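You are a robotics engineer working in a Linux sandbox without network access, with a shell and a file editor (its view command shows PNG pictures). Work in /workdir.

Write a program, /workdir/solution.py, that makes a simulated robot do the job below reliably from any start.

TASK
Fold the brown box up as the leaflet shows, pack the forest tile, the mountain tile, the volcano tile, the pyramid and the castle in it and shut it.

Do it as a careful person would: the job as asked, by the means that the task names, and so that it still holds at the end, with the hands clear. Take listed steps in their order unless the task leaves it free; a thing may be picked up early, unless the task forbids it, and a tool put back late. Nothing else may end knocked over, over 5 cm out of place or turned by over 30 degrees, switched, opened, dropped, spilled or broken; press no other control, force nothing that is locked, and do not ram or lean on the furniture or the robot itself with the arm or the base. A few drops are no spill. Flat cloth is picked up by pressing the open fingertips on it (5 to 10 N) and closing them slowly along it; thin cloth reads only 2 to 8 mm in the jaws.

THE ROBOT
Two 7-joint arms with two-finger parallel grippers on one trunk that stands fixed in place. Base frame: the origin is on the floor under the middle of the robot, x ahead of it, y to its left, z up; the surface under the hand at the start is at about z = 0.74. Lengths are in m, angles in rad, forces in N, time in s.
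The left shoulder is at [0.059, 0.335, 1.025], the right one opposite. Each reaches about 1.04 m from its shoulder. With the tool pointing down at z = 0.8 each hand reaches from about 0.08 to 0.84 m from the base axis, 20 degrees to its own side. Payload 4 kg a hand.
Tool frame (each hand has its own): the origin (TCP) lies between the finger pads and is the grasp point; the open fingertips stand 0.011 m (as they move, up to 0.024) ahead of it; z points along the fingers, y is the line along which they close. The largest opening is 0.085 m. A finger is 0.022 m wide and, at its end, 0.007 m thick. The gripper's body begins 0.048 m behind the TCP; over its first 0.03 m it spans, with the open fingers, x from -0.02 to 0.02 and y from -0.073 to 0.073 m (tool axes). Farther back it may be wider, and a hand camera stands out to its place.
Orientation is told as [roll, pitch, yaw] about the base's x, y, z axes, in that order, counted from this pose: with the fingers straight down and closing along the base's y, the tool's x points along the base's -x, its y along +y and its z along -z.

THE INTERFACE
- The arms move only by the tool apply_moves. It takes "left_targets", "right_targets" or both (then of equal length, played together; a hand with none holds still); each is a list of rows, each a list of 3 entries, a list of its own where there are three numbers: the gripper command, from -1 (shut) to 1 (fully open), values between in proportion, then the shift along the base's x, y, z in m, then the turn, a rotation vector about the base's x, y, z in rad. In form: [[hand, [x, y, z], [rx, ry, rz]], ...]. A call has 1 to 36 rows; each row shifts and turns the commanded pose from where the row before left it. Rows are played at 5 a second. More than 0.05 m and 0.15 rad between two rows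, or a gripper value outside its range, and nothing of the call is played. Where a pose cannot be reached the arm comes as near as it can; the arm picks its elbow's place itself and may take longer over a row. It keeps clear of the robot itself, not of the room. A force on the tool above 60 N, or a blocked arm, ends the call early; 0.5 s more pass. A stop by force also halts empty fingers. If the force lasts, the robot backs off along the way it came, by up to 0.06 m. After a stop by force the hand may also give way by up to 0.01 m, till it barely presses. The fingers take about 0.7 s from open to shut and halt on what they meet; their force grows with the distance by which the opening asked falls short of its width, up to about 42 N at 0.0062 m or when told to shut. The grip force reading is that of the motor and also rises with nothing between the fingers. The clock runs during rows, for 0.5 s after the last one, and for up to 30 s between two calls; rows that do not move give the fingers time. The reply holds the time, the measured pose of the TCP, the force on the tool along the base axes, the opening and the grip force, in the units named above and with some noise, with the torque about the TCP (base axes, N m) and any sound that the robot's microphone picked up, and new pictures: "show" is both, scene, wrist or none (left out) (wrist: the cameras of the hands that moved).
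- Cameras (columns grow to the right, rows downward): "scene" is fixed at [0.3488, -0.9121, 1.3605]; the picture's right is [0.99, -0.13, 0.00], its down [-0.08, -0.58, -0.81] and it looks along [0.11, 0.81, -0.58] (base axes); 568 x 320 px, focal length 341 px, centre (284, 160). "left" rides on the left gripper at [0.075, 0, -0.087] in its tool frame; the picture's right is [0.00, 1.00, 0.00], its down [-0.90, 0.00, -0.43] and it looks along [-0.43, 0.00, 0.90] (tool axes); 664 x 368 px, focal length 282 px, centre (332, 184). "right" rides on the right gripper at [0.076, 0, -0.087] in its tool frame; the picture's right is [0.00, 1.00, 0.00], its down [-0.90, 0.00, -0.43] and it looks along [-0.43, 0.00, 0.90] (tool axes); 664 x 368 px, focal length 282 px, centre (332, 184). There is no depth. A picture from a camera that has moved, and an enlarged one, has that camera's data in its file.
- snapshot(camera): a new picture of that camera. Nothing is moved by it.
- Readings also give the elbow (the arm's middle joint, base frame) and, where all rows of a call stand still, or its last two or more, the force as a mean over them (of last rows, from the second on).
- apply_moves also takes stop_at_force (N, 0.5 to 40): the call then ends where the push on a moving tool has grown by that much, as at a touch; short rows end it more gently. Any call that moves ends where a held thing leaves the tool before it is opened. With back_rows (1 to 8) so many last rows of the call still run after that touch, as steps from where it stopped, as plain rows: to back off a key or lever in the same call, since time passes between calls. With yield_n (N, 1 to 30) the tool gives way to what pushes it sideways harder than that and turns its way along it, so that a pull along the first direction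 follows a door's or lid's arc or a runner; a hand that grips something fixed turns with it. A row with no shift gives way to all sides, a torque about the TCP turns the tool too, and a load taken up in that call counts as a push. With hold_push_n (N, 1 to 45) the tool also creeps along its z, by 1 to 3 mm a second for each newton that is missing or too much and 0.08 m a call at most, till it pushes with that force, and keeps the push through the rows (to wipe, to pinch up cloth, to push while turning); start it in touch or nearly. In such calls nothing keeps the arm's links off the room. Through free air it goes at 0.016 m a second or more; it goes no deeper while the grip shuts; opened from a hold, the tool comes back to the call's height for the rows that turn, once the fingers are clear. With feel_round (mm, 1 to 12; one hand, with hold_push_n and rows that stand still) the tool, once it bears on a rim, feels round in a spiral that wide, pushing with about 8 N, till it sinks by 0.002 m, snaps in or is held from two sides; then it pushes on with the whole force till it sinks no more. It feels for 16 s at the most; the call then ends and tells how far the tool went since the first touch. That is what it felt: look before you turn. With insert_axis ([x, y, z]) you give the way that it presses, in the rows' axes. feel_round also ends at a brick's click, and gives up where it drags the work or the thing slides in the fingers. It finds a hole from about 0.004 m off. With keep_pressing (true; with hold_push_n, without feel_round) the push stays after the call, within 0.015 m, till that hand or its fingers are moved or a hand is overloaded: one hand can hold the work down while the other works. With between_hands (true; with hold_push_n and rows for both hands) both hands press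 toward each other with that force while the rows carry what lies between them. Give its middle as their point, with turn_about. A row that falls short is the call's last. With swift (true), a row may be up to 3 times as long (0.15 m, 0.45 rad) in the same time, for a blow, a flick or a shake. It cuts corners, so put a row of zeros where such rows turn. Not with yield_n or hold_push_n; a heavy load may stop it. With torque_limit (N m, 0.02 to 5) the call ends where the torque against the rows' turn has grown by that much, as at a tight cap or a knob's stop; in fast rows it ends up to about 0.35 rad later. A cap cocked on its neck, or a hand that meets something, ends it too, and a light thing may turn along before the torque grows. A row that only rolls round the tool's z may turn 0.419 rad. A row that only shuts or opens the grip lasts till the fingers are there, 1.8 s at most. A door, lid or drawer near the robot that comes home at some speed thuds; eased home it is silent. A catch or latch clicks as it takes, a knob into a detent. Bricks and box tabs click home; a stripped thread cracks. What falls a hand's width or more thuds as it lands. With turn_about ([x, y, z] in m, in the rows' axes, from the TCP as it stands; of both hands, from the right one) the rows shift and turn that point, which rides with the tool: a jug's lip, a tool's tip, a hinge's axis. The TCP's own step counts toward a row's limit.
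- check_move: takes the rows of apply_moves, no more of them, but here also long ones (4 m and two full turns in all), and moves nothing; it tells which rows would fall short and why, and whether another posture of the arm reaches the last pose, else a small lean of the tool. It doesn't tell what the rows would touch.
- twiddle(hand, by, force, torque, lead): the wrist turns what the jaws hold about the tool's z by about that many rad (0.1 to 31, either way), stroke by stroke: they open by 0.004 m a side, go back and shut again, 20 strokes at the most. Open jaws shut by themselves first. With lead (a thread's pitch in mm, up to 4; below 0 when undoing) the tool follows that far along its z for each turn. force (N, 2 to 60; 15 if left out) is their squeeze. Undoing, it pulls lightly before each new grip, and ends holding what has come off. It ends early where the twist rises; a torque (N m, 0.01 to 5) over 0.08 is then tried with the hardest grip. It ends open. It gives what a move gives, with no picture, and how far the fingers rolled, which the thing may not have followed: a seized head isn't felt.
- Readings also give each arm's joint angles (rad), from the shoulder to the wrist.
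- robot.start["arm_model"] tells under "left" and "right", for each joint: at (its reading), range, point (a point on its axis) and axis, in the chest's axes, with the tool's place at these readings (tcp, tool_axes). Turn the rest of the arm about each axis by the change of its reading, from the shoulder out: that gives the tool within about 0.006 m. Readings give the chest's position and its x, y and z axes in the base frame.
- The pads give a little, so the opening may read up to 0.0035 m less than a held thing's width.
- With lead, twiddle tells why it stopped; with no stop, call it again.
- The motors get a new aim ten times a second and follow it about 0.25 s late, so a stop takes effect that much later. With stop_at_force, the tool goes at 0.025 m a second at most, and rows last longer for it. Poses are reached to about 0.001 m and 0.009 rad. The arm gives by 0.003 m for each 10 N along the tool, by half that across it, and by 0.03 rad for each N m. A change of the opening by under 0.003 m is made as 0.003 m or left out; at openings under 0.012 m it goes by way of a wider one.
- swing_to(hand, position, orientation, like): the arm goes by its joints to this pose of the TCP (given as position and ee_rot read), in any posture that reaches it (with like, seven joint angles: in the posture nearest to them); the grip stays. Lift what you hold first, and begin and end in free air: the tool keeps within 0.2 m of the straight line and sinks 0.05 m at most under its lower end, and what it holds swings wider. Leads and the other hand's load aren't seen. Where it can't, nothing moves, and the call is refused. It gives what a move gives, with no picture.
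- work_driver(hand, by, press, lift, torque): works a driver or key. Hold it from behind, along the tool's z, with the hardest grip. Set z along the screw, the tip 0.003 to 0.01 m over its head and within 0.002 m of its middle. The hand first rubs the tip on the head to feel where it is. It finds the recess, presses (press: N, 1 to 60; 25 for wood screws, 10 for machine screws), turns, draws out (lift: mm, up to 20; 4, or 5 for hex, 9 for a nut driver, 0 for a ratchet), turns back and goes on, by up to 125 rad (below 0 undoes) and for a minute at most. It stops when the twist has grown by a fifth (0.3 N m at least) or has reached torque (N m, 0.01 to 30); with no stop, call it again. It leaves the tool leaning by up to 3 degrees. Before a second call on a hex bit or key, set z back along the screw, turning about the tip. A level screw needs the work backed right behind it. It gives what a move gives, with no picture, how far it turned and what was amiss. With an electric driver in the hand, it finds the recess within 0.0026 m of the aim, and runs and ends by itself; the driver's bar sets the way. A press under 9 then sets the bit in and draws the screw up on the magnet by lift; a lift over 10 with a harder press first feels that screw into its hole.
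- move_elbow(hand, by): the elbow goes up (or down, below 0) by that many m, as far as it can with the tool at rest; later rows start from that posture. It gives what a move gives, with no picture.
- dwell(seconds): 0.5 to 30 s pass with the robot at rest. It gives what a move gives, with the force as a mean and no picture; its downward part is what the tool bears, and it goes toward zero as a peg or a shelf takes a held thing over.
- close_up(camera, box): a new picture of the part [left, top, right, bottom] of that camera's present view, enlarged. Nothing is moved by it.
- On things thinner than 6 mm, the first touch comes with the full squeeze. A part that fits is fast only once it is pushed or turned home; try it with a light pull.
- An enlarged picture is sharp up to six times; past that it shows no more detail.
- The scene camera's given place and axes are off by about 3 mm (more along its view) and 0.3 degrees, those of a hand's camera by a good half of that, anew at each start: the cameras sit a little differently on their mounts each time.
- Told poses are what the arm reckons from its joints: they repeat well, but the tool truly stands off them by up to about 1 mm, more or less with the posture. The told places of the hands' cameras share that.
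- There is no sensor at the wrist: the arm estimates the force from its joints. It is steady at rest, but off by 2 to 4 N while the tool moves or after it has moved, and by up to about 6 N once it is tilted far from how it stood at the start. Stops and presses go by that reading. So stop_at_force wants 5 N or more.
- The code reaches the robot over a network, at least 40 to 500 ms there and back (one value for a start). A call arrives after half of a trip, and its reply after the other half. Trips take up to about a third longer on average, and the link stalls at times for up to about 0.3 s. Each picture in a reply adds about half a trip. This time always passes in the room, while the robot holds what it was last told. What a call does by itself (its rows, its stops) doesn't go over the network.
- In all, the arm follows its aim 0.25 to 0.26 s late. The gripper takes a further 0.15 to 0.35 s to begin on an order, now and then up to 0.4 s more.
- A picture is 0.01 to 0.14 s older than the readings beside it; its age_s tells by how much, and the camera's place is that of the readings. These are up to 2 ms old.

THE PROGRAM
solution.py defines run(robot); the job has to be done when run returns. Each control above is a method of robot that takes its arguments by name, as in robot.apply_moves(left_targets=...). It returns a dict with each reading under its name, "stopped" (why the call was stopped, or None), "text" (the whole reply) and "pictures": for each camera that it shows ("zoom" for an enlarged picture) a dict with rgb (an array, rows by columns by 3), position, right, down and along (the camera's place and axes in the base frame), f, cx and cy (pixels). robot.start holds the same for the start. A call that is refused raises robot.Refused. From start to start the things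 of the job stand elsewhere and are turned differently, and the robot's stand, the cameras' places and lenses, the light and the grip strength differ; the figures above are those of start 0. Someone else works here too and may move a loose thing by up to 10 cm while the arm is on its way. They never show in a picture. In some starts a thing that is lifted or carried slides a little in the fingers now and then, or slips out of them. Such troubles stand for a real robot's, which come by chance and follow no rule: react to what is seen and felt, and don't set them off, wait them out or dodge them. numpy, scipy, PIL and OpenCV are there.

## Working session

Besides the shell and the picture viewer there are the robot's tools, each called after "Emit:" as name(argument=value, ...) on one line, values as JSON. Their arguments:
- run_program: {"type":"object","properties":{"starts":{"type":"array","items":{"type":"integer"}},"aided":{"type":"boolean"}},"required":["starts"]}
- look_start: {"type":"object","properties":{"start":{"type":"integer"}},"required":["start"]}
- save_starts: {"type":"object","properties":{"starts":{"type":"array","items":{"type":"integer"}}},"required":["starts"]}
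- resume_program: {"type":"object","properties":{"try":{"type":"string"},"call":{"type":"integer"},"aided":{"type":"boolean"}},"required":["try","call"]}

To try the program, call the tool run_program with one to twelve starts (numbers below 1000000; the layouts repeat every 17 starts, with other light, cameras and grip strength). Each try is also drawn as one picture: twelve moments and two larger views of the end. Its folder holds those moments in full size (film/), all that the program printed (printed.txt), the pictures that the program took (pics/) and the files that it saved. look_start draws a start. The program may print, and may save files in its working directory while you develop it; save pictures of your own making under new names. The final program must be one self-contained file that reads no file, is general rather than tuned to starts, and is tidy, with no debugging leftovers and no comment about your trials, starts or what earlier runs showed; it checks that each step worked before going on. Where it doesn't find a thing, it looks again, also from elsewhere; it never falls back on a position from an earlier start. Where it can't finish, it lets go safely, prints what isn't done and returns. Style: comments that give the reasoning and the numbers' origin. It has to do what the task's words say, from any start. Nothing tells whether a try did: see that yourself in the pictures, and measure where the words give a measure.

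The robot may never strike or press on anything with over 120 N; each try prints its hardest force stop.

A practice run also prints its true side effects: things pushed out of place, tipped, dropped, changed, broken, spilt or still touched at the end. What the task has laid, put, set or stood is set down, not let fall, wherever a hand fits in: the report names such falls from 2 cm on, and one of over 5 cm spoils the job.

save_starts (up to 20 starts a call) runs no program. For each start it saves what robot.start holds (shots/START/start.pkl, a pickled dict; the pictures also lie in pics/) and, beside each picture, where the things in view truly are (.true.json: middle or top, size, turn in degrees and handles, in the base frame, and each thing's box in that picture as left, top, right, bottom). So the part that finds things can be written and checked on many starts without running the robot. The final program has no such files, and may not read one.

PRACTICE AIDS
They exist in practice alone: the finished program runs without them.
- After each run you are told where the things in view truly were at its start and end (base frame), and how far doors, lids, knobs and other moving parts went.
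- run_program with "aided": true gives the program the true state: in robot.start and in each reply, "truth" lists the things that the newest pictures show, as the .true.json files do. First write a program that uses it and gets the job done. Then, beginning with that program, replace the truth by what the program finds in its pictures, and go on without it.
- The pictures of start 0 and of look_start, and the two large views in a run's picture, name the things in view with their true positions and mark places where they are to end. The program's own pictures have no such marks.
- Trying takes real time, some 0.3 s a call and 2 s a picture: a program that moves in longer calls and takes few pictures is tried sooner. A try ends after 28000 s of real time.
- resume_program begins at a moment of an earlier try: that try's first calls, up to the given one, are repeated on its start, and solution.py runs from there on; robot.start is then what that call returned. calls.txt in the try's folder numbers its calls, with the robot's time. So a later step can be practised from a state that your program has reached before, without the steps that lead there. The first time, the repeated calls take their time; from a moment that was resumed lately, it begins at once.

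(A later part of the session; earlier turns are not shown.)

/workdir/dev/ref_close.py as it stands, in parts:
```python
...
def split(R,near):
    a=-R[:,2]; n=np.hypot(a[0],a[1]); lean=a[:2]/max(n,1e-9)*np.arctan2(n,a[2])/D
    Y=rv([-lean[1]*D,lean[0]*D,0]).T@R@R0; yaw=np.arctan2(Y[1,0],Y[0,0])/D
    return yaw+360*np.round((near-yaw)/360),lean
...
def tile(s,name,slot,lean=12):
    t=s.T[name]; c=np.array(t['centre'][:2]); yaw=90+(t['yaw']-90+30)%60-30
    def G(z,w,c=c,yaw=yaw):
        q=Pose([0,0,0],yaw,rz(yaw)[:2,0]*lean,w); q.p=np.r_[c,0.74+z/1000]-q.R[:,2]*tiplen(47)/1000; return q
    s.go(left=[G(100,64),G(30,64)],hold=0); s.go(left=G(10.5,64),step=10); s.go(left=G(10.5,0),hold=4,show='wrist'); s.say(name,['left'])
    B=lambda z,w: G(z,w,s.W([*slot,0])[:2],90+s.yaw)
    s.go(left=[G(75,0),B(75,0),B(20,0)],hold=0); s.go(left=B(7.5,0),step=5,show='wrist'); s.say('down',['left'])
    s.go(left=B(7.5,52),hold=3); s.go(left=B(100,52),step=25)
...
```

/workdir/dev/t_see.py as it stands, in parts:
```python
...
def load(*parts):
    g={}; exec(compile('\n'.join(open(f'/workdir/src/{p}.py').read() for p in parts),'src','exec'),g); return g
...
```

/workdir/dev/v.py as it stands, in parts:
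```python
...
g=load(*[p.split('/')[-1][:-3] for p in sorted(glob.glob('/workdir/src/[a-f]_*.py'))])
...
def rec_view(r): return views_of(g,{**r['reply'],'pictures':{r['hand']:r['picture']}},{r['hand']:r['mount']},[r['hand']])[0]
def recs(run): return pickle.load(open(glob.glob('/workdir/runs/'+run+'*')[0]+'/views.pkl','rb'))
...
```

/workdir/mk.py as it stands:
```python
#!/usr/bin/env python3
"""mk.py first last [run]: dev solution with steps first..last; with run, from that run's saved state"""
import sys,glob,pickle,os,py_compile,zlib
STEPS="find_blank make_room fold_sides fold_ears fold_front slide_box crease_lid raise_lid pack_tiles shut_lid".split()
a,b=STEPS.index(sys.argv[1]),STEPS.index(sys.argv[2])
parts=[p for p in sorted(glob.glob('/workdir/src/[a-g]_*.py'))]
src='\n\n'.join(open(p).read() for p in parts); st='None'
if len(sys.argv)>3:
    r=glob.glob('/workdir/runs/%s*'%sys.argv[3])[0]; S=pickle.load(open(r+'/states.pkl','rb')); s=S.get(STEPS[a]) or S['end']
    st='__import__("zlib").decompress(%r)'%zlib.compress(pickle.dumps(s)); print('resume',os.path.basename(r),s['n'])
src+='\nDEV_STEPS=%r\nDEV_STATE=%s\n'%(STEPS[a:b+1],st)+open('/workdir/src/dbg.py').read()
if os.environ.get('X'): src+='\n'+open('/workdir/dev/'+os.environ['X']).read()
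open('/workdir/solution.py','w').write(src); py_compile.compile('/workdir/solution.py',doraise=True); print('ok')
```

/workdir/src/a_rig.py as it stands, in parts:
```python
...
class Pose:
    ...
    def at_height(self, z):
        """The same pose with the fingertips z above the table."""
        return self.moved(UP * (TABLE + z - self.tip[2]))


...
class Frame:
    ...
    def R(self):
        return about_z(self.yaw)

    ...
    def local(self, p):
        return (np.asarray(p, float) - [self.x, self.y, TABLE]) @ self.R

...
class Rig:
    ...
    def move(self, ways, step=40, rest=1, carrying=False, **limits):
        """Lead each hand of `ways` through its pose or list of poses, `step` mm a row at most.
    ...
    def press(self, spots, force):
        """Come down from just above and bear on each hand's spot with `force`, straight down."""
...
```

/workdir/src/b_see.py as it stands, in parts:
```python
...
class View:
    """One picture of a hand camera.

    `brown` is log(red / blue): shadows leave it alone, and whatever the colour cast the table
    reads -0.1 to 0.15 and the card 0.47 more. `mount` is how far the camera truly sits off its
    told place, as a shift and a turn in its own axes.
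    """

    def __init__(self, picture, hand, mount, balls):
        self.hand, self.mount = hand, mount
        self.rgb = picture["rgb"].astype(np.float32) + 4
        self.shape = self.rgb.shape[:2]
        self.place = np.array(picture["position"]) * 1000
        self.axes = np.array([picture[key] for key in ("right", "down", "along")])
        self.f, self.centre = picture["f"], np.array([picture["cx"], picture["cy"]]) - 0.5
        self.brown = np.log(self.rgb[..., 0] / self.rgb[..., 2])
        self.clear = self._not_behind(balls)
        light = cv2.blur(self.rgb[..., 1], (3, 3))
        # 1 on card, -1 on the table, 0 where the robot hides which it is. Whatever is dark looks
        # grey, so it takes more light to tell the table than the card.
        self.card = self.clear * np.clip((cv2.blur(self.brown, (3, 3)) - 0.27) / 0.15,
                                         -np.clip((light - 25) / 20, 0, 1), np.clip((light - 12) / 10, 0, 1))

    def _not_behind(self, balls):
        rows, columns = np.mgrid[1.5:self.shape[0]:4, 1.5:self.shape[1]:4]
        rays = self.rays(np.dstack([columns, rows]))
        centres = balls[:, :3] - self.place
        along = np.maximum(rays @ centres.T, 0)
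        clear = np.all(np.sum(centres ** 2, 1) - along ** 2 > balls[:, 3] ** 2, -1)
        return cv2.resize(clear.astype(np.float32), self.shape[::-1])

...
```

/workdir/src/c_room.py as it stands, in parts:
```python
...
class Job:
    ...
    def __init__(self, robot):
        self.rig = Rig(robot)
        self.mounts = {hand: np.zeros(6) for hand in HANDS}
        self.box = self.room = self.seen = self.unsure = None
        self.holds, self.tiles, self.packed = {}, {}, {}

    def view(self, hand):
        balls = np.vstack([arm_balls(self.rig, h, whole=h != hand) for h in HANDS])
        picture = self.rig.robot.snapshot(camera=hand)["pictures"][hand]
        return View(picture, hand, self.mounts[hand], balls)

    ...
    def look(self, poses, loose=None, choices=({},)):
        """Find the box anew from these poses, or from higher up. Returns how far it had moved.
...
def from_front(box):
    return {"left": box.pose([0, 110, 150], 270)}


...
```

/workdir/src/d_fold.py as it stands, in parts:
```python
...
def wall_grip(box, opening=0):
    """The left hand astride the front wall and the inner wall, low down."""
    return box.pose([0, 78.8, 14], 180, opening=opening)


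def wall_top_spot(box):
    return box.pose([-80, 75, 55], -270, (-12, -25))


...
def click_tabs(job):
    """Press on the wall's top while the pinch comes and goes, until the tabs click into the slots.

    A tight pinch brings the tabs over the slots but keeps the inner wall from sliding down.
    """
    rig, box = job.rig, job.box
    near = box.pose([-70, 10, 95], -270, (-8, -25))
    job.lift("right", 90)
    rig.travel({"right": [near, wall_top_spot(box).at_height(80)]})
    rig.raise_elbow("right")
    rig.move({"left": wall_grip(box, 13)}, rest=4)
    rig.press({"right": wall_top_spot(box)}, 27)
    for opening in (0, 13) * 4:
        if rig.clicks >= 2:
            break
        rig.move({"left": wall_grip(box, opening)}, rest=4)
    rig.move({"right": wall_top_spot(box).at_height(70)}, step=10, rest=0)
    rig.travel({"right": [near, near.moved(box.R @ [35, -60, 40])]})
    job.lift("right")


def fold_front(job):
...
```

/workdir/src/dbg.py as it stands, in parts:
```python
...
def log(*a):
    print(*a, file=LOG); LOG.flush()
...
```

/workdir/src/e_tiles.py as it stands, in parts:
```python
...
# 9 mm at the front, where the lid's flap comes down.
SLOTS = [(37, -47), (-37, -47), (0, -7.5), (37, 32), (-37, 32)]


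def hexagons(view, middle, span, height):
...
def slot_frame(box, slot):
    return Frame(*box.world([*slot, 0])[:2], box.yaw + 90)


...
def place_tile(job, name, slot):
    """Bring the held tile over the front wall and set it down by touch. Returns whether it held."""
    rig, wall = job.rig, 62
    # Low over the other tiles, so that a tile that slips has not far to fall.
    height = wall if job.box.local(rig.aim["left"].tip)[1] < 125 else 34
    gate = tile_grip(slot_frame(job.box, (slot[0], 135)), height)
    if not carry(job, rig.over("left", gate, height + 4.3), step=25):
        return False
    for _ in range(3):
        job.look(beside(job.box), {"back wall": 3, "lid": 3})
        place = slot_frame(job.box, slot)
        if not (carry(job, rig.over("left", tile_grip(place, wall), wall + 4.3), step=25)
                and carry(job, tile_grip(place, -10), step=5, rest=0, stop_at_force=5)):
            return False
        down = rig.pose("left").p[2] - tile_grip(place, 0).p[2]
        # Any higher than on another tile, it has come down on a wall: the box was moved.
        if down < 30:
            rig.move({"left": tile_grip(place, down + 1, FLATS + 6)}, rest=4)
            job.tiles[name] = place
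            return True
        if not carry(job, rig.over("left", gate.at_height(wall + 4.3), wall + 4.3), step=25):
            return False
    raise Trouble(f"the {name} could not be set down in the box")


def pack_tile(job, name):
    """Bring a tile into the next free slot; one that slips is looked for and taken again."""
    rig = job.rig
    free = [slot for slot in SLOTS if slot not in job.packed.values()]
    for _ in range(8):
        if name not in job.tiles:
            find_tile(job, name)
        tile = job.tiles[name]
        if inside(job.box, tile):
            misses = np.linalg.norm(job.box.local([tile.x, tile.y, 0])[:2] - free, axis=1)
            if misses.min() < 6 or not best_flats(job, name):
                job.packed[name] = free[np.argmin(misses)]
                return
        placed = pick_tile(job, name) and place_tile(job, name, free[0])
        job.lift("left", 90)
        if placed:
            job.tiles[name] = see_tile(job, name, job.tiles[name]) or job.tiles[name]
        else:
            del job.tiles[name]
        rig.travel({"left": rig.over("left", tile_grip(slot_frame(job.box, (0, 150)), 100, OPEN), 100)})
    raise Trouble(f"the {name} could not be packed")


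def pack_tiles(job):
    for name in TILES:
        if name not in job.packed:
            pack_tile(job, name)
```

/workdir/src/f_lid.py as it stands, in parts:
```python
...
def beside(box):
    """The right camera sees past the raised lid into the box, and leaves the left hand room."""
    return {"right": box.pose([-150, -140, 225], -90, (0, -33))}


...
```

```bash
cd /workdir/dev; cat > t_cast2.py <<'E'
import sys,glob,pickle,numpy as np,cv2
def est(rgb):
    rgb=cv2.blur(rgb.astype('f4')+4,(3,3)); br=np.log(rgb[...,0]/rgb[...,2])
    counts,edges=np.histogram(br[rgb[...,1]>60],25,(-0.28,0.22))
    return edges[np.argmax(counts)]+0.01
for r in sorted(glob.glob('/workdir/runs/0[67]*')):
    try: R=pickle.load(open(r+'/views.pkl','rb'))
    except: continue
    if len(R)<30 or R[0]['box'] is not None: continue
    o=r[-12:]
    for h in ('left','right'):
        E=np.array([est(v['picture']['rgb']) for v in R if v['hand']==h]); m=np.median(E)
        o+='  %s %.2f dev %.2f..%.2f (%d)'%(h[0],m,E.min()-m,E.max()-m,(abs(E-m)>.03).sum())
    print(o)
E
python3 t_cast2.py
```

```text
/065_start51  l -0.09 dev 0.00..0.00 (0)  r -0.05 dev 0.00..0.00 (0)
/065_start54  l -0.07 dev 0.00..0.00 (0)  r -0.11 dev 0.00..0.00 (0)
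/065_start62  l -0.03 dev -0.02..0.00 (0)  r -0.03 dev 0.00..0.02 (0)
/065_start67  l 0.11 dev 0.00..0.00 (0)  r 0.05 dev 0.00..0.00 (0)
071_start101  l 0.07 dev 0.00..0.00 (0)  r 0.07 dev 0.00..0.00 (0)
071_start102  l -0.03 dev 0.00..0.02 (0)  r 0.01 dev 0.00..0.00 (0)
071_start109  l -0.11 dev 0.00..0.02 (0)  r -0.01 dev 0.00..0.00 (0)
071_start115  l 0.01 dev -0.02..0.00 (0)  r -0.11 dev -0.02..0.00 (0)
072_start104  l -0.01 dev -0.02..0.08 (1)  r 0.01 dev 0.00..0.08 (1)
072_start106  l 0.09 dev 0.00..0.00 (0)  r 0.11 dev 0.00..0.02 (0)
072_start107  l 0.07 dev 0.00..0.02 (0)  r 0.03 dev 0.00..0.02 (0)
072_start119  l -0.07 dev 0.00..0.00 (0)  r 0.03 dev 0.00..0.02 (0)
075_start120  l -0.01 dev 0.00..0.02 (0)  r 0.01 dev 0.00..0.00 (0)
075_start121  l 0.01 dev 0.00..0.02 (0)  r -0.01 dev 0.00..0.00 (0)
075_start125  l 0.03 dev 0.00..0.00 (0)  r 0.05 dev 0.00..0.08 (2)
075_start127  l -0.01 dev 0.00..0.02 (0)  r -0.01 dev 0.00..0.00 (0)
075_start128  l 0.05 dev 0.00..0.00 (0)  r 0.15 dev 0.00..0.00 (0)
075_start129  l -0.09 dev 0.00..0.00 (0)  r -0.15 dev 0.00..0.00 (0)
```

```bash
cd /workdir; cp src/b_see.py /tmp/b_old.py; python3 - <<'E'
p='src/b_see.py'; s=open(p).read()
s=s.replace('''    `brown` is log(red / blue): shadows leave it alone, and whatever the colour cast the table
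    reads -0.1 to 0.15 and the card 0.47 more. `mount` is how far the camera truly sits off its
    told place, as a shift and a turn in its own axes.
''','''    `brown` is log(red / blue), which shadows leave alone. It is counted from the commonest grey,
    the table's, to take out the colour cast; the card then reads 0.47. `mount` is how far the
    camera truly sits off its told place, as a shift and a turn in its own axes.
''')
s=s.replace('''        self.brown = np.log(self.rgb[..., 0] / self.rgb[..., 2])
        self.clear = self._not_behind(balls)
        light = cv2.blur(self.rgb[..., 1], (3, 3))
''','''        self.clear = self._not_behind(balls)
        brown, light = np.log(self.rgb[..., 0] / self.rgb[..., 2]), cv2.blur(self.rgb[..., 1], (3, 3))
        counts, greys = np.histogram(cv2.blur(brown, (3, 3))[light > 60], 25, (-0.28, 0.22))
        self.brown = brown - float(greys[np.argmax(counts)] + 0.01)
''')
s=s.replace("(cv2.blur(self.brown, (3, 3)) - 0.27) / 0.15","(cv2.blur(self.brown, (3, 3)) - 0.26) / 0.15")
open(p,'w').write(s)
p='src/d_fold.py'; s=open(p).read()
s=s.replace('''        rig.move({"left": wall_grip(box, opening)}, rest=4)
    rig.move({"right": wall_top_spot(box).at_height(70)}''','''        rig.move({"left": wall_grip(box, opening)}, rest=4)
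    if rig.clicks >= 2:
        # The tabs click 1 mm short of home; from 35 N on the top's creases give the rest.
        rig.move({"left": wall_grip(box, 13)}, rest=4)
        rig.press({"right": wall_top_spot(box)}, 38)
    rig.move({"right": wall_top_spot(box).at_height(70)}''')
open(p,'w').write(s)
E
cd dev; cat > t_reg.py <<'E'
from v import *
from multiprocessing import Pool
old={}; exec(open('/workdir/src/a_rig.py').read()+open('/tmp/b_old.py').read(),old)
def one(run):
    R=recs(run); out=[]
    for i,r in enumerate(R[:-1]):
        if not r['box'] or i%2: continue
        v=rec_view(r); B=R[i+1]['box']
        v0=old['View'](r['picture'],r['hand'],r['mount'],np.array([[0,0,0,1.]])); v0.clear=v.clear; v0.card=v0.card*v.clear
        out.append((old['fit_box']([v0],old['Box'](*B),{})[1],g['fit_box']([v],g['Box'](*B),{})[1]))
    o=np.array(out); return "%s old p10 %.2f med %.2f  new p10 %.2f med %.2f worst change %.2f"%(run,*np.percentile(o[:,0],[10,50]),*np.percentile(o[:,1],[10,50]),(o[:,1]-o[:,0]).min())
with Pool(4) as p: print("\n".join(p.map(one,"075_start129 075_start128 075_start120 071_start115 072_start106 071_start109".split())))
E
time python3 t_reg.py; python3 t_tile.py 2>&1 | tail -4 | cut -c1-200
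```

```text
075_start129 old p10 0.26 med 0.71  new p10 0.28 med 0.96 worst change -0.00
075_start128 old p10 0.59 med 0.94  new p10 0.64 med 0.96 worst change -0.01
075_start120 old p10 0.41 med 0.96  new p10 0.41 med 0.96 worst change 0.00
071_start115 old p10 0.00 med 0.97  new p10 0.00 med 0.96 worst change -0.01
072_start106 old p10 0.07 med 0.96  new p10 0.07 med 0.96 worst change -0.01
071_start109 old p10 0.00 med 0.98  new p10 0.00 med 0.98 worst change -0.01
mountain tile 137 [0.086, 0.104, 0.124] missed [] false [(0.067, '072_106#276', 340), (0.067, '075_128#258', 191), (0.069, '071_109#262', 449), (0.072, '075_127#8', 294)]
volcano tile 151 [0.092, 0.128, 0.161] missed [('065_51#9', np.float32(0.09))] false [(0.058, '071_115#248', 9), (0.076, '075_125#270', 11), (0.095, '065_51#9', 10), (0.168, '071_115#246', 8)]
pyramid 158 [0.122, 0.13, 0.157] missed [] false [(0.061, '071_101#304', 271), (0.062, '065_67#270', 260), (0.067, '071_109#326', 19), (0.069, '065_54#281', 219)]
castle 165 [0.122, 0.146, 0.176] missed [] false [(0.063, '075_129#336', 8), (0.09, '072_107#8', 10), (0.112, 's10', 9), (0.141, 's6', 8)]
real	0m15.280s
user	0m28.664s
sys	0m0.875s
```

```bash
cd /workdir
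./mk.py find_blank shut_lid
```

```text
ok
```

Emit:
run_program(starts=[130,131,133,134,135], aided=true)

```text
start 130: the program ran to its end; ended at 918 s after 380 calls; force stops 0; side effects: none; picture: runs/077_start130/film.png
truly, at the start (base frame, m): brown box middle [0.515, -0.268, 0.741], turned -144.0 degrees; forest tile middle [0.482, 0.046, 0.756], turned -171.0 degrees; brown box inside top [0.516, -0.269, 0.743], turned -144.0 degrees; mountain tile middle [0.566, 0.059, 0.756], turned -171.0 degrees; volcano tile middle [0.65, 0.072, 0.756], turned -171.0 degrees; pyramid middle [0.509, 0.131, 0.756], turned -171.0 degrees; castle middle [0.598, 0.145, 0.756], turned -171.0 degrees; tile board middle [0.56, 0.099, 0.743], turned -81.0 degrees; brown box front wall middle [0.453, -0.182, 0.741], turned to -0.0 degrees (shut 90.0, open 0.0); brown box wall top middle [0.436, -0.159, 0.741], turned to -0.0 degrees (shut 90.0, open 0.0); brown box inner wall middle [0.42, -0.137, 0.741], turned to 0.0 degrees (shut 90.0, open 0.0); brown box left side middle [0.613, -0.197, 0.741], turned to 0.0 degrees (shut 90.0, open 0.0); flannel middle [0.676, 0.301, 0.756], its own corners [[0.792, 0.35, 0.741], [0.728, 0.267, 0.741], [0.598, 0.232, 0.741], [0.602, 0.381, 0.741]], 33% lying open; brown box left front ear middle [0.55, -0.11, 0.741], turned to -0.0 degrees (shut 90.0, open 0.0); brown box right side middle [0.417, -0.339, 0.741], turned to 0.0 degrees (shut 90.0, open 0.0); brown box right front ear middle [0.354, -0.252, 0.741], turned to -0.0 degrees (shut 90.0, open 0.0)
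truly, at the end (base frame, m): brown box middle [0.504, -0.144, 0.741], turned -177.0 degrees; brown box wall top middle [0.5, -0.065, 0.79], turned to 92.9 degrees (shut 90.0, open 0.0); brown box lid middle [0.504, -0.148, 0.793], turned to 87.8 degrees (shut 90.0, open 0.0); brown box lid flap middle [0.501, -0.075, 0.775], turned to 99.5 degrees (shut 90.0, open 0.0); brown box inner wall middle [0.501, -0.069, 0.766], turned to 86.2 degrees (shut 90.0, open 0.0); brown box front wall middle [0.5, -0.062, 0.766], turned to 89.4 degrees (shut 90.0, open 0.0); brown box back wall middle [0.508, -0.225, 0.766], turned to 90.4 degrees (shut 90.0, open 0.0); brown box right lid wing middle [0.412, -0.149, 0.774], turned to 87.7 degrees (shut 90.0, open 0.0); brown box right side middle [0.408, -0.148, 0.766], turned to 89.5 degrees (shut 90.0, open 0.0); brown box left lid wing middle [0.597, -0.14, 0.774], turned to 87.7 degrees (shut 90.0, open 0.0); brown box left side middle [0.601, -0.139, 0.766], turned to 89.5 degrees (shut 90.0, open 0.0); brown box left front ear middle [0.568, -0.062, 0.766], turned to 89.6 degrees (shut 90.0, open 0.0); brown box right back ear middle [0.439, -0.225, 0.766], turned to 89.9 degrees (shut 90.0, open 0.0); tile board middle [0.56, 0.099, 0.743], turned -81.0 degrees; box leaflet middle [0.869, -0.16, 0.873], turned -87.0 degrees
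truly, parts that move: brown box front wall turns from 90 (shut) to 0 (open) degrees: -0 at the start, -0.2 to 90.7 on the way, 89.4 at the end; brown box wall top turns from 90 (shut) to 0 (open) degrees: -0 at the start, -0.1 to 94.8 on the way, 92.9 at the end; brown box inner wall turns from 90 (shut) to 0 (open) degrees: 0 at the start, 0 to 130.1 on the way, 86.2 at the end; brown box left side turns from 90 (shut) to 0 (open) degrees: 0 at the start, 0 to 146.6 on the way, 89.5 at the end; brown box left front ear turns from 90 (shut) to 0 (open) degrees: -0 at the start, -27.9 to 148.1 on the way, 89.6 at the end; brown box right side turns from 90 (shut) to 0 (open) degrees: 0 at the start, 0 to 150.3 on the way, 89.5 at the end; brown box right front ear turns from 90 (shut) to 0 (open) degrees: -0 at the start, -43.5 to 148.1 on the way, 89.6 at the end; brown box back wall turns from 90 (shut) to 0 (open) degrees: -0 at the start, -0.5 to 90.5 on the way, 90.4 at the end
done t=916 fw 89 wt 93 iw 86 bw 90 lid 88 flap 100 fs 90 ffe 90 fbe 90 fW 88 ns 90 nfe 90 nbe 90 nW 88

start 131: the program ran to its end; ended at 850 s after 388 calls; force stops 0; side effects: none; picture: runs/077_start131/film.png
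truly, at the start (base frame, m): brown box middle [0.441, -0.235, 0.741], turned 155.0 degrees; forest tile middle [0.306, 0.114, 0.756], turned 171.0 degrees; brown box inside top [0.441, -0.236, 0.743], turned 155.0 degrees; mountain tile middle [0.39, 0.101, 0.756], turned 171.0 degrees; volcano tile middle [0.473, 0.087, 0.756], turned 171.0 degrees; pyramid middle [0.358, 0.187, 0.756], turned 171.0 degrees; castle middle [0.447, 0.173, 0.756], turned 171.0 degrees; flannel middle [0.626, 0.351, 0.756], its own corners [[0.742, 0.4, 0.741], [0.678, 0.317, 0.741], [0.547, 0.282, 0.741], [0.552, 0.431, 0.741]], 33% lying open; tile board middle [0.396, 0.14, 0.743], turned -99.0 degrees; brown box front wall middle [0.487, -0.139, 0.741], turned to -0.0 degrees (shut 90.0, open 0.0); brown box wall top middle [0.499, -0.113, 0.741], turned to -0.0 degrees (shut 90.0, open 0.0); brown box right front ear middle [0.378, -0.086, 0.741], turned to -0.0 degrees (shut 90.0, open 0.0); brown box inner wall middle [0.51, -0.089, 0.741], turned to -0.0 degrees (shut 90.0, open 0.0); brown box right side middle [0.332, -0.183, 0.741], turned to 0.0 degrees (shut 90.0, open 0.0); brown box left front ear middle [0.597, -0.189, 0.741], turned to -0.0 degrees (shut 90.0, open 0.0); brown box left side middle [0.551, -0.287, 0.741], turned to 0.0 degrees (shut 90.0, open 0.0)
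truly, at the end (base frame, m): brown box middle [0.483, -0.169, 0.741], turned -173.0 degrees; brown box inside top [0.483, -0.171, 0.743], turned -173.0 degrees; brown box wall top middle [0.473, -0.091, 0.79], turned to 91.5 degrees (shut 90.0, open 0.0); brown box lid middle [0.483, -0.174, 0.787], turned to 92.1 degrees (shut 90.0, open 0.0); brown box inner wall middle [0.474, -0.095, 0.766], turned to 87.6 degrees (shut 90.0, open 0.0); brown box front wall middle [0.473, -0.088, 0.766], turned to 89.4 degrees (shut 90.0, open 0.0); brown box back wall middle [0.493, -0.25, 0.766], turned to 90.5 degrees (shut 90.0, open 0.0); brown box lid flap middle [0.474, -0.101, 0.764], turned to 97.4 degrees (shut 90.0, open 0.0); brown box right lid wing middle [0.391, -0.183, 0.768], turned to 87.8 degrees (shut 90.0, open 0.0); brown box right side middle [0.387, -0.181, 0.766], turned to 89.5 degrees (shut 90.0, open 0.0); brown box left lid wing middle [0.575, -0.16, 0.768], turned to 87.8 degrees (shut 90.0, open 0.0); brown box left side middle [0.579, -0.157, 0.766], turned to 89.5 degrees (shut 90.0, open 0.0); brown box left front ear middle [0.54, -0.083, 0.766], turned to 89.6 degrees (shut 90.0, open 0.0); brown box right back ear middle [0.424, -0.255, 0.766], turned to 90.0 degrees (shut 90.0, open 0.0); box leaflet middle [0.781, -0.076, 0.873], turned -77.0 degrees; tile board middle [0.381, 0.135, 0.743], turned -99.0 degrees
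truly, parts that move: brown box front wall turns from 90 (shut) to 0 (open) degrees: -0 at the start, -0.2 to 90.6 on the way, 89.4 at the end; brown box wall top turns from 90 (shut) to 0 (open) degrees: -0 at the start, -0.1 to 92.8 on the way, 91.5 at the end; brown box right front ear turns from 90 (shut) to 0 (open) degrees: -0 at the start, -27.9 to 148.8 on the way, 89.6 at the end; brown box inner wall turns from 90 (shut) to 0 (open) degrees: -0 at the start, -0 to 127.7 on the way, 87.6 at the end; brown box right side turns from 90 (shut) to 0 (open) degrees: 0 at the start, 0 to 146.7 on the way, 89.5 at the end; brown box left front ear turns from 90 (shut) to 0 (open) degrees: -0 at the start, -27.9 to 147.9 on the way, 89.6 at the end; brown box left side turns from 90 (shut) to 0 (open) degrees: 0 at the start, 0 to 146.5 on the way, 89.5 at the end; brown box back wall turns from 90 (shut) to 0 (open) degrees: -0 at the start, -0.1 to 90.5 on the way, 90.5 at the end
done t=850 fw 89 wt 92 iw 88 bw 90 lid 92 flap 97 fs 90 ffe 90 fbe 90 fW 88 ns 89 nfe 90 nbe 90 nW 88

start 133: the program ran to its end; ended at 873 s after 397 calls; force stops 0; side effects: none; picture: runs/077_start133/film.png
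truly, at the start (base frame, m): brown box middle [0.466, -0.084, 0.741], turned -141.0 degrees; forest tile middle [0.679, 0.21, 0.756], turned -7.0 degrees; brown box inside top [0.467, -0.085, 0.743], turned -141.0 degrees; mountain tile middle [0.595, 0.221, 0.756], turned -7.0 degrees; volcano tile middle [0.511, 0.231, 0.756], turned -7.0 degrees; pyramid middle [0.63, 0.136, 0.756], turned -7.0 degrees; castle middle [0.541, 0.147, 0.756], turned -7.0 degrees; brown box front wall middle [0.399, -0.002, 0.741], turned to -0.0 degrees (shut 90.0, open 0.0); brown box right front ear middle [0.304, -0.078, 0.741], turned to -0.0 degrees (shut 90.0, open 0.0); brown box wall top middle [0.381, 0.02, 0.741], turned to -0.0 degrees (shut 90.0, open 0.0); brown box inner wall middle [0.364, 0.041, 0.741], turned to -0.0 degrees (shut 90.0, open 0.0); brown box right side middle [0.372, -0.161, 0.741], turned to 0.0 degrees (shut 90.0, open 0.0); tile board middle [0.59, 0.181, 0.743], turned 83.0 degrees; brown box left front ear middle [0.491, 0.076, 0.741], turned to -0.0 degrees (shut 90.0, open 0.0); flannel middle [0.676, 0.4, 0.756], its own corners [[0.792, 0.45, 0.741], [0.728, 0.367, 0.741], [0.598, 0.331, 0.741], [0.602, 0.481, 0.741]], 33% lying open; brown box left side middle [0.56, -0.007, 0.741], turned to 0.0 degrees (shut 90.0, open 0.0)
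truly, at the end (base frame, m): brown box middle [0.494, -0.085, 0.741], turned -176.0 degrees; brown box inside top [0.494, -0.086, 0.743], turned -176.0 degrees; brown box wall top middle [0.488, -0.006, 0.79], turned to 92.6 degrees (shut 90.0, open 0.0); brown box lid middle [0.494, -0.089, 0.787], turned to 92.2 degrees (shut 90.0, open 0.0); brown box inner wall middle [0.489, -0.01, 0.766], turned to 86.5 degrees (shut 90.0, open 0.0); brown box front wall middle [0.488, -0.003, 0.766], turned to 89.4 degrees (shut 90.0, open 0.0); brown box back wall middle [0.499, -0.166, 0.766], turned to 90.5 degrees (shut 90.0, open 0.0); brown box lid flap middle [0.489, -0.017, 0.764], turned to 98.6 degrees (shut 90.0, open 0.0); brown box right lid wing middle [0.401, -0.093, 0.768], turned to 87.8 degrees (shut 90.0, open 0.0); brown box right side middle [0.397, -0.091, 0.766], turned to 89.5 degrees (shut 90.0, open 0.0); brown box left lid wing middle [0.586, -0.081, 0.768], turned to 87.8 degrees (shut 90.0, open 0.0); brown box left side middle [0.59, -0.078, 0.766], turned to 89.5 degrees (shut 90.0, open 0.0); brown box left front ear middle [0.556, -0.002, 0.766], turned to 89.6 degrees (shut 90.0, open 0.0); brown box right back ear middle [0.43, -0.168, 0.766], turned to 90.0 degrees (shut 90.0, open 0.0); box leaflet middle [0.863, -0.131, 0.873], turned -94.0 degrees; tile board middle [0.592, 0.181, 0.743], turned 82.0 degrees
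truly, parts that move: brown box front wall turns from 90 (shut) to 0 (open) degrees: -0 at the start, -0.2 to 90.6 on the way, 89.4 at the end; brown box right front ear turns from 90 (shut) to 0 (open) degrees: -0 at the start, -27.9 to 147.8 on the way, 89.6 at the end; brown box wall top turns from 90 (shut) to 0 (open) degrees: -0 at the start, -0.2 to 94.6 on the way, 92.6 at the end; brown box inner wall turns from 90 (shut) to 0 (open) degrees: -0 at the start, -0 to 128.4 on the way, 86.5 at the end; brown box right side turns from 90 (shut) to 0 (open) degrees: 0 at the start, 0 to 146.6 on the way, 89.5 at the end; brown box left front ear turns from 90 (shut) to 0 (open) degrees: -0 at the start, -27.9 to 148 on the way, 89.6 at the end; brown box left side turns from 90 (shut) to 0 (open) degrees: 0 at the start, 0 to 146.6 on the way, 89.5 at the end; brown box right back ear turns from 90 (shut) to 0 (open) degrees: 0 at the start, -27.9 to 148.2 on the way, 90 at the end
done t=872 fw 89 wt 93 iw 86 bw 90 lid 92 flap 99 fs 90 ffe 90 fbe 90 fW 88 ns 90 nfe 90 nbe 90 nW 88

start 134: the program ran to its end; ended at 888 s after 379 calls; force stops 0; side effects: none; picture: runs/077_start134/film.png
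truly, at the start (base frame, m): brown box middle [0.441, -0.05, 0.741], turned -151.0 degrees; forest tile middle [0.452, 0.197, 0.756], turned -86.0 degrees; brown box inside top [0.441, -0.051, 0.743], turned -151.0 degrees; mountain tile middle [0.447, 0.282, 0.756], turned -86.0 degrees; volcano tile middle [0.442, 0.366, 0.756], turned -86.0 degrees; pyramid middle [0.37, 0.232, 0.756], turned -86.0 degrees; castle middle [0.364, 0.322, 0.756], turned -86.0 degrees; tile board middle [0.407, 0.279, 0.743], turned 4.0 degrees; flannel middle [0.676, 0.451, 0.756], its own corners [[0.792, 0.5, 0.741], [0.728, 0.417, 0.741], [0.597, 0.382, 0.741], [0.602, 0.531, 0.741]], 33% lying open; brown box right side middle [0.335, -0.108, 0.741], turned to 0.0 degrees (shut 90.0, open 0.0); brown box front wall middle [0.389, 0.043, 0.741], turned to -0.0 degrees (shut 90.0, open 0.0); brown box right front ear middle [0.283, -0.014, 0.741], turned to -0.0 degrees (shut 90.0, open 0.0); brown box wall top middle [0.376, 0.068, 0.741], turned to -0.0 degrees (shut 90.0, open 0.0); brown box inner wall middle [0.363, 0.092, 0.741], turned to 0.0 degrees (shut 90.0, open 0.0); brown box back wall middle [0.492, -0.143, 0.741], turned to -0.0 degrees (shut 90.0, open 0.0); brown box right back ear middle [0.386, -0.201, 0.741], turned to 0.0 degrees (shut 90.0, open 0.0)
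truly, at the end (base frame, m): brown box middle [0.491, -0.053, 0.741], turned -174.0 degrees; brown box inside top [0.492, -0.055, 0.743], turned -174.0 degrees; brown box wall top middle [0.484, 0.025, 0.79], turned to 92.7 degrees (shut 90.0, open 0.0); brown box lid middle [0.492, -0.058, 0.787], turned to 92.1 degrees (shut 90.0, open 0.0); brown box back wall middle [0.499, -0.134, 0.766], turned to 90.5 degrees (shut 90.0, open 0.0); brown box inner wall middle [0.484, 0.021, 0.766], turned to 86.4 degrees (shut 90.0, open 0.0); brown box front wall middle [0.483, 0.028, 0.766], turned to 89.4 degrees (shut 90.0, open 0.0); brown box lid flap middle [0.485, 0.014, 0.764], turned to 97.7 degrees (shut 90.0, open 0.0); brown box right lid wing middle [0.399, -0.065, 0.768], turned to 87.8 degrees (shut 90.0, open 0.0); brown box right side middle [0.395, -0.063, 0.766], turned to 89.5 degrees (shut 90.0, open 0.0); brown box left lid wing middle [0.584, -0.047, 0.768], turned to 87.8 degrees (shut 90.0, open 0.0); brown box left side middle [0.588, -0.044, 0.766], turned to 89.5 degrees (shut 90.0, open 0.0); brown box left front ear middle [0.551, 0.031, 0.766], turned to 89.6 degrees (shut 90.0, open 0.0); box leaflet middle [0.845, -0.012, 0.873], turned -75.0 degrees; tile board middle [0.407, 0.279, 0.743], turned 4.0 degrees
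truly, parts that move: brown box right side turns from 90 (shut) to 0 (open) degrees: 0 at the start, 0 to 146.4 on the way, 89.5 at the end; brown box front wall turns from 90 (shut) to 0 (open) degrees: -0 at the start, -0.2 to 90.6 on the way, 89.4 at the end; brown box right front ear turns from 90 (shut) to 0 (open) degrees: -0 at the start, -27.9 to 148.1 on the way, 89.6 at the end; brown box wall top turns from 90 (shut) to 0 (open) degrees: -0 at the start, -0.2 to 94.7 on the way, 92.7 at the end; brown box inner wall turns from 90 (shut) to 0 (open) degrees: 0 at the start, 0 to 130.4 on the way, 86.4 at the end; brown box back wall turns from 90 (shut) to 0 (open) degrees: -0 at the start, -1.1 to 90.5 on the way, 90.5 at the end; brown box right back ear turns from 90 (shut) to 0 (open) degrees: 0 at the start, -27.9 to 148.2 on the way, 90 at the end; brown box right lid wing turns from 90 (shut) to 0 (open) degrees: 0 at the start, 0 to 102.7 on the way, 87.8 at the end
done t=886 fw 89 wt 93 iw 86 bw 90 lid 92 flap 98 fs 90 ffe 90 fbe 90 fW 88 ns 90 nfe 90 nbe 90 nW 88

start 135: the program ran to its end; ended at 831 s after 407 calls; force stops 0; side effects: none; picture: runs/077_start135/film.png
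truly, at the start (base frame, m): brown box middle [0.392, -0.079, 0.741], turned 164.0 degrees; forest tile middle [0.335, 0.368, 0.756], turned 73.0 degrees; brown box inside top [0.392, -0.081, 0.743], turned 164.0 degrees; mountain tile middle [0.311, 0.287, 0.756], turned 73.0 degrees; volcano tile middle [0.286, 0.205, 0.756], turned 73.0 degrees; pyramid middle [0.401, 0.307, 0.756], turned 73.0 degrees; castle middle [0.375, 0.221, 0.756], turned 73.0 degrees; brown box front wall middle [0.421, 0.023, 0.741], turned to -0.0 degrees (shut 90.0, open 0.0); brown box right side middle [0.276, -0.046, 0.741], turned to 0.0 degrees (shut 90.0, open 0.0); brown box wall top middle [0.429, 0.05, 0.741], turned to -0.0 degrees (shut 90.0, open 0.0); brown box right front ear middle [0.305, 0.057, 0.741], turned to -0.0 degrees (shut 90.0, open 0.0); brown box inner wall middle [0.436, 0.077, 0.741], turned to 0.0 degrees (shut 90.0, open 0.0); brown box back wall middle [0.363, -0.181, 0.741], turned to -0.0 degrees (shut 90.0, open 0.0); brown box left side middle [0.509, -0.112, 0.741], turned to 0.0 degrees (shut 90.0, open 0.0); brown box right back ear middle [0.247, -0.148, 0.741], turned to 0.0 degrees (shut 90.0, open 0.0); brown box left front ear middle [0.538, -0.008, 0.741], turned to -0.0 degrees (shut 90.0, open 0.0)
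truly, at the end (base frame, m): brown box middle [0.469, 0.02, 0.741], turned -177.0 degrees; brown box inside top [0.47, 0.018, 0.743], turned -177.0 degrees; brown box wall top middle [0.465, 0.098, 0.79], turned to 92.6 degrees (shut 90.0, open 0.0); brown box lid middle [0.47, 0.015, 0.787], turned to 92.1 degrees (shut 90.0, open 0.0); brown box back wall middle [0.474, -0.061, 0.766], turned to 90.5 degrees (shut 90.0, open 0.0); brown box inner wall middle [0.465, 0.094, 0.766], turned to 86.6 degrees (shut 90.0, open 0.0); brown box front wall middle [0.465, 0.102, 0.766], turned to 89.4 degrees (shut 90.0, open 0.0); brown box lid flap middle [0.466, 0.088, 0.764], turned to 97.0 degrees (shut 90.0, open 0.0); brown box right lid wing middle [0.377, 0.012, 0.768], turned to 87.8 degrees (shut 90.0, open 0.0); brown box right side middle [0.373, 0.015, 0.766], turned to 89.5 degrees (shut 90.0, open 0.0); brown box left lid wing middle [0.562, 0.023, 0.768], turned to 87.8 degrees (shut 90.0, open 0.0); brown box left side middle [0.566, 0.025, 0.766], turned to 89.5 degrees (shut 90.0, open 0.0); brown box left front ear middle [0.533, 0.102, 0.766], turned to 89.6 degrees (shut 90.0, open 0.0); brown box right back ear middle [0.405, -0.062, 0.766], turned to 90.0 degrees (shut 90.0, open 0.0); box leaflet middle [0.768, -0.088, 0.873], turned -85.0 degrees; tile board middle [0.35, 0.275, 0.743], turned 163.0 degrees
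truly, parts that move: brown box front wall turns from 90 (shut) to 0 (open) degrees: -0 at the start, -0.2 to 90.6 on the way, 89.4 at the end; brown box right side turns from 90 (shut) to 0 (open) degrees: 0 at the start, 0 to 146 on the way, 89.5 at the end; brown box wall top turns from 90 (shut) to 0 (open) degrees: -0 at the start, -0.1 to 94.5 on the way, 92.6 at the end; brown box right front ear turns from 90 (shut) to 0 (open) degrees: -0 at the start, -27.7 to 148.2 on the way, 89.6 at the end; brown box inner wall turns from 90 (shut) to 0 (open) degrees: 0 at the start, 0 to 129.4 on the way, 86.6 at the end; brown box back wall turns from 90 (shut) to 0 (open) degrees: -0 at the start, -0.4 to 90.5 on the way, 90.5 at the end; brown box left side turns from 90 (shut) to 0 (open) degrees: 0 at the start, 0 to 146.5 on the way, 89.5 at the end; brown box right back ear turns from 90 (shut) to 0 (open) degrees: 0 at the start, -27.7 to 147.6 on the way, 90 at the end
done t=831 fw 89 wt 93 iw 87 bw 90 lid 92 flap 97 fs 90 ffe 90 fbe 90 fW 88 ns 90 nfe 90 nbe 90 nW 88
```

```bash
cd /workdir; awk '/== pack_tiles/{f=1} f' runs/077_start130/log.txt | grep -vE "WRIST|fit 0" | cut -c1-135 | sed 's/  */ /g; s/the commanded pose is.*//; s/ fw .*\(bw.*lid [^ ]*\).*/ \1/' | grep -vE "hex #" | tail -32; ls runs/077_start130/film
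```

```text
 look #277 [ 488.9 -163.3 0.6] err [-1.1 3.7 0.6] bw 44/? lid 16/?
 #279 stopped in row 14 (left hand): the force on the tool changed by as much as was asked; the commanded pose now lies on the row's 
 #289 stopped in row 12 (left hand): the force on the tool changed by as much as was asked; the commanded pose now lies on the row's 
 look #294 [ 489. -162.8 0.5] err [-1. 4.2 0.5] bw 44/? lid 16/?
 #296 stopped in row 14 (left hand): the force on the tool changed by as much as was asked; the commanded pose now lies on the row's 
 #306 stopped in row 12 (left hand): the force on the tool changed by as much as was asked; the commanded pose now lies on the row's 
 look #310 [ 489.2 -163. 0.6] err [-0.8 4. 0.6] bw 44/? lid 16/?
 #312 stopped in row 14 (left hand): the force on the tool changed by as much as was asked; the commanded pose now lies on the row's 
 #322 stopped in row 13 (left hand): the force on the tool changed by as much as was asked; the commanded pose now lies on the row's 
 look #326 [ 489.1 -163.2 0.6] err [-0.9 3.8 0.6] bw 44/? lid 16/?
 #328 stopped in row 15 (left hand): the force on the tool changed by as much as was asked; the commanded pose now lies on the row's 
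 #338 stopped in row 12 (left hand): the force on the tool changed by as much as was asked; the commanded pose now lies on the row's 
 look #342 [ 489.2 -163.1 0.6] err [-0.8 3.9 0.6] bw 44/? lid 16/?
 #344 stopped in row 14 (left hand): the force on the tool changed by as much as was asked; the commanded pose now lies on the row's 
== shut_lid #350 t=840
 look #351 [ 489.2 -163.3 0.6] err [-0.8 3.7 0.6] bw 44/? lid 16/16
 #355 l F[-6.2 1.7 -0.2] e[-4.9 -0.5 -0.5] w0.0
 #356 stopped in row 3 (right hand): the held thing left the tool; 
 #357 r F[4.1 0. 5.5] e[ 0.9 -0.2 3.4] w80.2
 #357 r F[4.1 0. 5.5] e[ 0.9 -0.2 3.4] w80.2
 #358 l F[ 1. 2. -1.4] e[ 3.1 0.5 -0.3] w0.0
 look #362 [ 503.6 -146.9 2.6] err [0.6 1.1 0.6] bw 89/90 lid 57/58
 #365 l F[0.5 6.9 0.8] e[ 1.3 3.5 -0.1] w0.0
 #369 r F[-4.1 -4.7 13.9] e[ 0.5 3.6 -6.4] w0.0
 #370 r F[-1. -0.6 -2.7] e[ -1.1 5. -12.9] w0.0
 felt lid 88.2 at r=45
 #374 r F[-3. -4.6 11.7] e[ 0.4 12.8 -32.1] w0.0
 #375 r F[-1. -0.4 -2.6] e[ -0.8 13.7 -38.5] w0.0
 felt lid 88.3 at r=115
 look #380 [ 504. -142.1 3. ] err [-0. 1.9 -0. ] bw 88/90 lid 90/88
== end #380 t=916
done t=916 bw 90 lid 88
00_0s.png
01_30s.png
02_69s.png
03_95s.png
04_142s.png
05_203s.png
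06_292s.png
07_369s.png
08_457s.png
09_574s.png
10_798s.png
11_918s.png
```

```bash
cd /workdir; for r in runs/07[1257]*; do echo -n "${r: -3}: "; awk '/== pack_tiles/{f=1} /== shut_lid/{f=0} f && /look/' $r/log.txt | sed 's/.*err \[\([^]]*\)\].*/\1/' | awk '{x+=$1;y+=$2;a+=$3;n++} END{if(n)printf "%.1f %.1f %.1f | ",x/n,y/n,a/n}'; done; echo; cd dev; python3 v.py 077_start130 277 1 1
```

```text
101: 0.3 -0.2 0.2 | 102: 109: 0.8 2.5 0.1 | 115: 0.2 1.0 0.1 | 104: 106: 0.2 1.0 0.1 | 107: 1.7 -1.1 -0.3 | 119: -0.1 -0.3 -0.3 | 120: -0.3 -1.1 -0.3 | 121: 0.8 1.1 -0.0 | 125: 0.9 -2.6 -0.2 | 127: -0.3 2.1 -0.3 | 128: 0.9 0.7 0.3 | 129: 0.3 1.8 0.1 | 130: -0.9 3.9 0.6 | 131: 0.4 2.2 0.1 | 133: 0.5 0.4 -0.4 | 134: 0.3 -1.4 -0.1 | 135: -0.3 1.1 0.2 | 
277 right [-0.4 -2.4 -0.7 -0.2  0.   0. ] [ 488.9 -163.4    0.6] 0.96 [0.49, -0.167, 0.741]
```

View /workdir/pics/m.png

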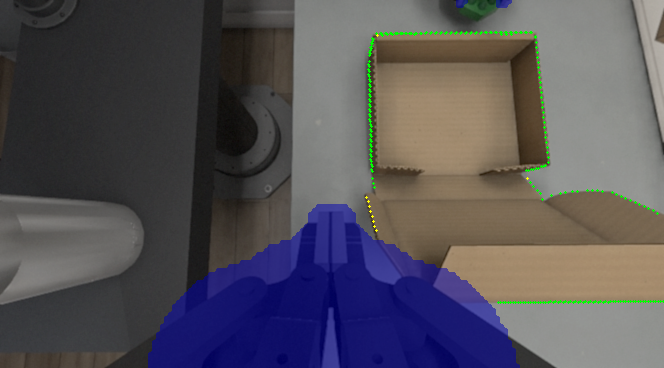

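```bash
cd /workdir; python3 - <<'E'
p='src/e_tiles.py'; s=open(p).read()
s=s.replace('''        job.look(beside(job.box), {"back wall": 3, "lid": 3})
        place = slot_frame(job.box, slot)
''','''        job.look(beside(job.box), RAISED)
        place = slot_frame(job.box, slot + job.sighting)
''')
s=s.replace('''def pack_tiles(job):
''','''def pack_tiles(job):
    # While the left hand carries, only the right camera can watch the box. From so far off it errs
    # by up to 4 mm, so it is first compared with the left one's near view.
    job.look(beside(job.box), RAISED)
    far = job.box
    if job.look(from_front(far), RAISED) < 10:
        job.sighting = far.local([job.box.x, job.box.y, 0])[:2]
''')
s=s.replace('''SLOTS = [(37, -47), (-37, -47), (0, -7.5), (37, 32), (-37, 32)]
''','''SLOTS = [(37, -47), (-37, -47), (0, -7.5), (37, 32), (-37, 32)]
RAISED = {"back wall": 3, "lid": 3}     # how far the raised lid may sag between two looks
''')
s=s.replace('''misses = np.linalg.norm(job.box.local([tile.x, tile.y, 0])[:2] - free, axis=1)''','''misses = np.linalg.norm(job.box.local([tile.x, tile.y, 0])[:2] - job.sighting - free, axis=1)''')
open(p,'w').write(s)
p='src/c_room.py'; s=open(p).read()
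s=s.replace('''        self.holds, self.tiles, self.packed = {}, {}, {}
''','''        self.holds, self.tiles, self.packed = {}, {}, {}
        self.sighting = np.zeros(2)
''')
open(p,'w').write(s)
p='src/d_fold.py'; s=open(p).read()
s=s.replace('''# The tabs click 1 mm short of home; from 35 N on the top's creases give the rest.''','''# The tabs click 1 mm short of home; at about 33 N the top's creases give the rest.''').replace('wall_top_spot(box)}, 38)','wall_top_spot(box)}, 35)')
open(p,'w').write(s)
E
cd dev; cat > t_board.py <<'E'
import sys,glob,pickle,re,numpy as np
for r in sorted(glob.glob('/workdir/runs/07[1257]*')) if len(sys.argv)<2 else sorted(glob.glob('/workdir/runs/'+sys.argv[1]+'*')):
    R=pickle.load(open(r+'/views.pkl','rb')); steps=[(int(n),s) for s,n in re.findall(r'== (\w+) #(\d+)',open(r+'/log.txt').read())]
    last={}; o=''
    for v in R:
        for name,t in v['T'].items():
            if name.startswith('brown box'): continue
            c=np.array(t['centre'][:2])*1000; st=[s for n,s in steps if n<v['n']][-1]
            if name in last and np.linalg.norm(c-last[name][0])>3 and not (st in('pack_tiles','shut_lid') and name not in('tile board','flannel','box leaflet')):
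                o+=' | %s #%d-%d %s %s'%(name[:8],last[name][1],v['n'],st,(c-last[name][0]).round().astype(int))
            if name not in last or np.linalg.norm(c-last[name][0])>3: last[name]=[c,v['n']]
            else: last[name][1]=v['n']
    if o: print(r[-3:],o[:330])
E
python3 t_board.py
```

```text
109  | tile boa #298-304 pack_tiles [ 3 -1] | tile boa #314-324 pack_tiles [ 6 -4]
127  | tile boa #253-263 pack_tiles [-10   2]
131  | tile boa #282-292 pack_tiles [-15  -6]
```

```bash
cd /workdir; awk '/#27[89]|#28[0-9]|#29[0-3]/' runs/077_start131/log.txt | cut -c1-175 | sed 's/the force on the tool changed.*//'; awk '/#25[3-9]|#26[0-3]/' runs/075_start127/log.txt | cut -c1-175| sed 's/the force on the tool changed.*//'; sed -n '283,289p' runs/077_start131/calls.txt | cut -c1-200
```

```text
  hex #279 l | for 0.15 -2,-0 -3 z13 | pyr 0.05 186,-289 -21 z16 
  hex #282 l | mou 0.12 -3,0 -1 z16 | vol 0.18 -3,0 -1 z16 | pyr 0.17 -2,1 -1 z16 
   #284 stopped in row 12 (left hand): 
  hex #292 l | mou 0.14 -4,-2 2 z16 | vol 0.14 -0,3 0 z16 | pyr 0.15 -4,-1 -1 z16 | cas 0.16 -3,-1 0 z16 
  hex #253 l | for 0.15 2,0 2 z16 | mou 0.14 0,-0 -3 z16 | vol 0.03 11,0 -3 z16 | pyr 0.05 3,4 -3 z16 
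   #255 stopped in row 12 (left hand): 
  hex #263 l | for 0.11 4,0 -1 z16 | mou 0.10 2,0 1 z16 | vol 0.16 5,-0 1 z16 | pyr 0.13 2,0 1 z16 | cas 0.13 2,-1 1 z16 
283 646.5 s apply_moves
284 649.9 s apply_moves
285 650.8 s apply_moves
286 653.9 s apply_moves
287 656.1 s apply_moves
288 657.2 s apply_moves
289 658.3 s apply_moves
```

```bash
cd /workdir/dev; cat > t_tr.py <<'E'
import sys,glob,pickle,numpy as np
r=glob.glob('/workdir/runs/'+sys.argv[1]+'*')[0]; R=pickle.load(open(r+'/views.pkl','rb')); a,b=int(sys.argv[2]),int(sys.argv[3])
for v in R:
    if a<=v['n']<=b:
        print(v['n'],v['hand'][0],np.round(np.array(v['reply']['left_position'])*1000).astype(int),' '.join('%s %d,%d,%d/%d'%(n[:3],*(np.array(t['centre'])*1000-[0,0,740]).round(),t['yaw']) for n,t in v['T'].items() if n in('tile board','forest tile','mountain tile','volcano tile','pyramid','castle')))
E
python3 t_tr.py 077_start131 282 293; python3 t_tr.py 075_start127 253 264;  python3 t_tr.py 071_start109 298 325
```

```text
282 l [377 125 858] for 516,-231,13/-147 mou 390,101,16/171 vol 474,87,16/171 pyr 358,187,16/171 cas 447,173,16/171 til 396,140,3/-99
292 l [ 520  234 1041] for 516,-231,13/-147 mou 301,125,16/173 vol 456,81,16/170 pyr 341,181,16/171 cas 430,166,16/170 til 381,134,3/-99
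253 l [610 268 858] for 596,245,16/3 mou 511,241,16/3 vol 427,236,16/3 pyr 561,163,16/3 cas 471,158,16/3 til 514,201,3/93
263 l [ 520  234 1040] for 554,222,16/1 mou 501,243,16/4 vol 416,236,16/4 pyr 552,166,16/4 cas 462,160,16/4 til 504,203,3/94
298 l [735  78 857] for 585,-159,13/-30 mou 511,-159,13/30 vol 548,-119,13/30 pyr 749,54,16/0 cas 659,55,16/0 til 705,94,3/90
304 r [585  28 797] for 585,-159,13/-30 mou 511,-159,13/30 vol 548,-119,13/30 pyr 585,21,44/-30 cas 660,54,16/0 til 706,94,3/90
311 l [586 -55 854] for 585,-159,13/-30 mou 511,-159,13/30 vol 548,-119,13/30 pyr 585,-82,13/-30 cas 660,54,16/0 til 706,94,3/90
314 l [672  76 857] for 585,-159,13/-30 mou 511,-159,13/30 vol 548,-119,13/30 pyr 585,-82,13/-30 cas 660,54,16/0 til 706,94,3/90
324 l [ 520  234 1040] for 585,-159,13/-30 mou 511,-159,13/30 vol 548,-119,13/30 pyr 585,-82,13/-30 cas 733,91,16/-1 til 712,90,3/90
```

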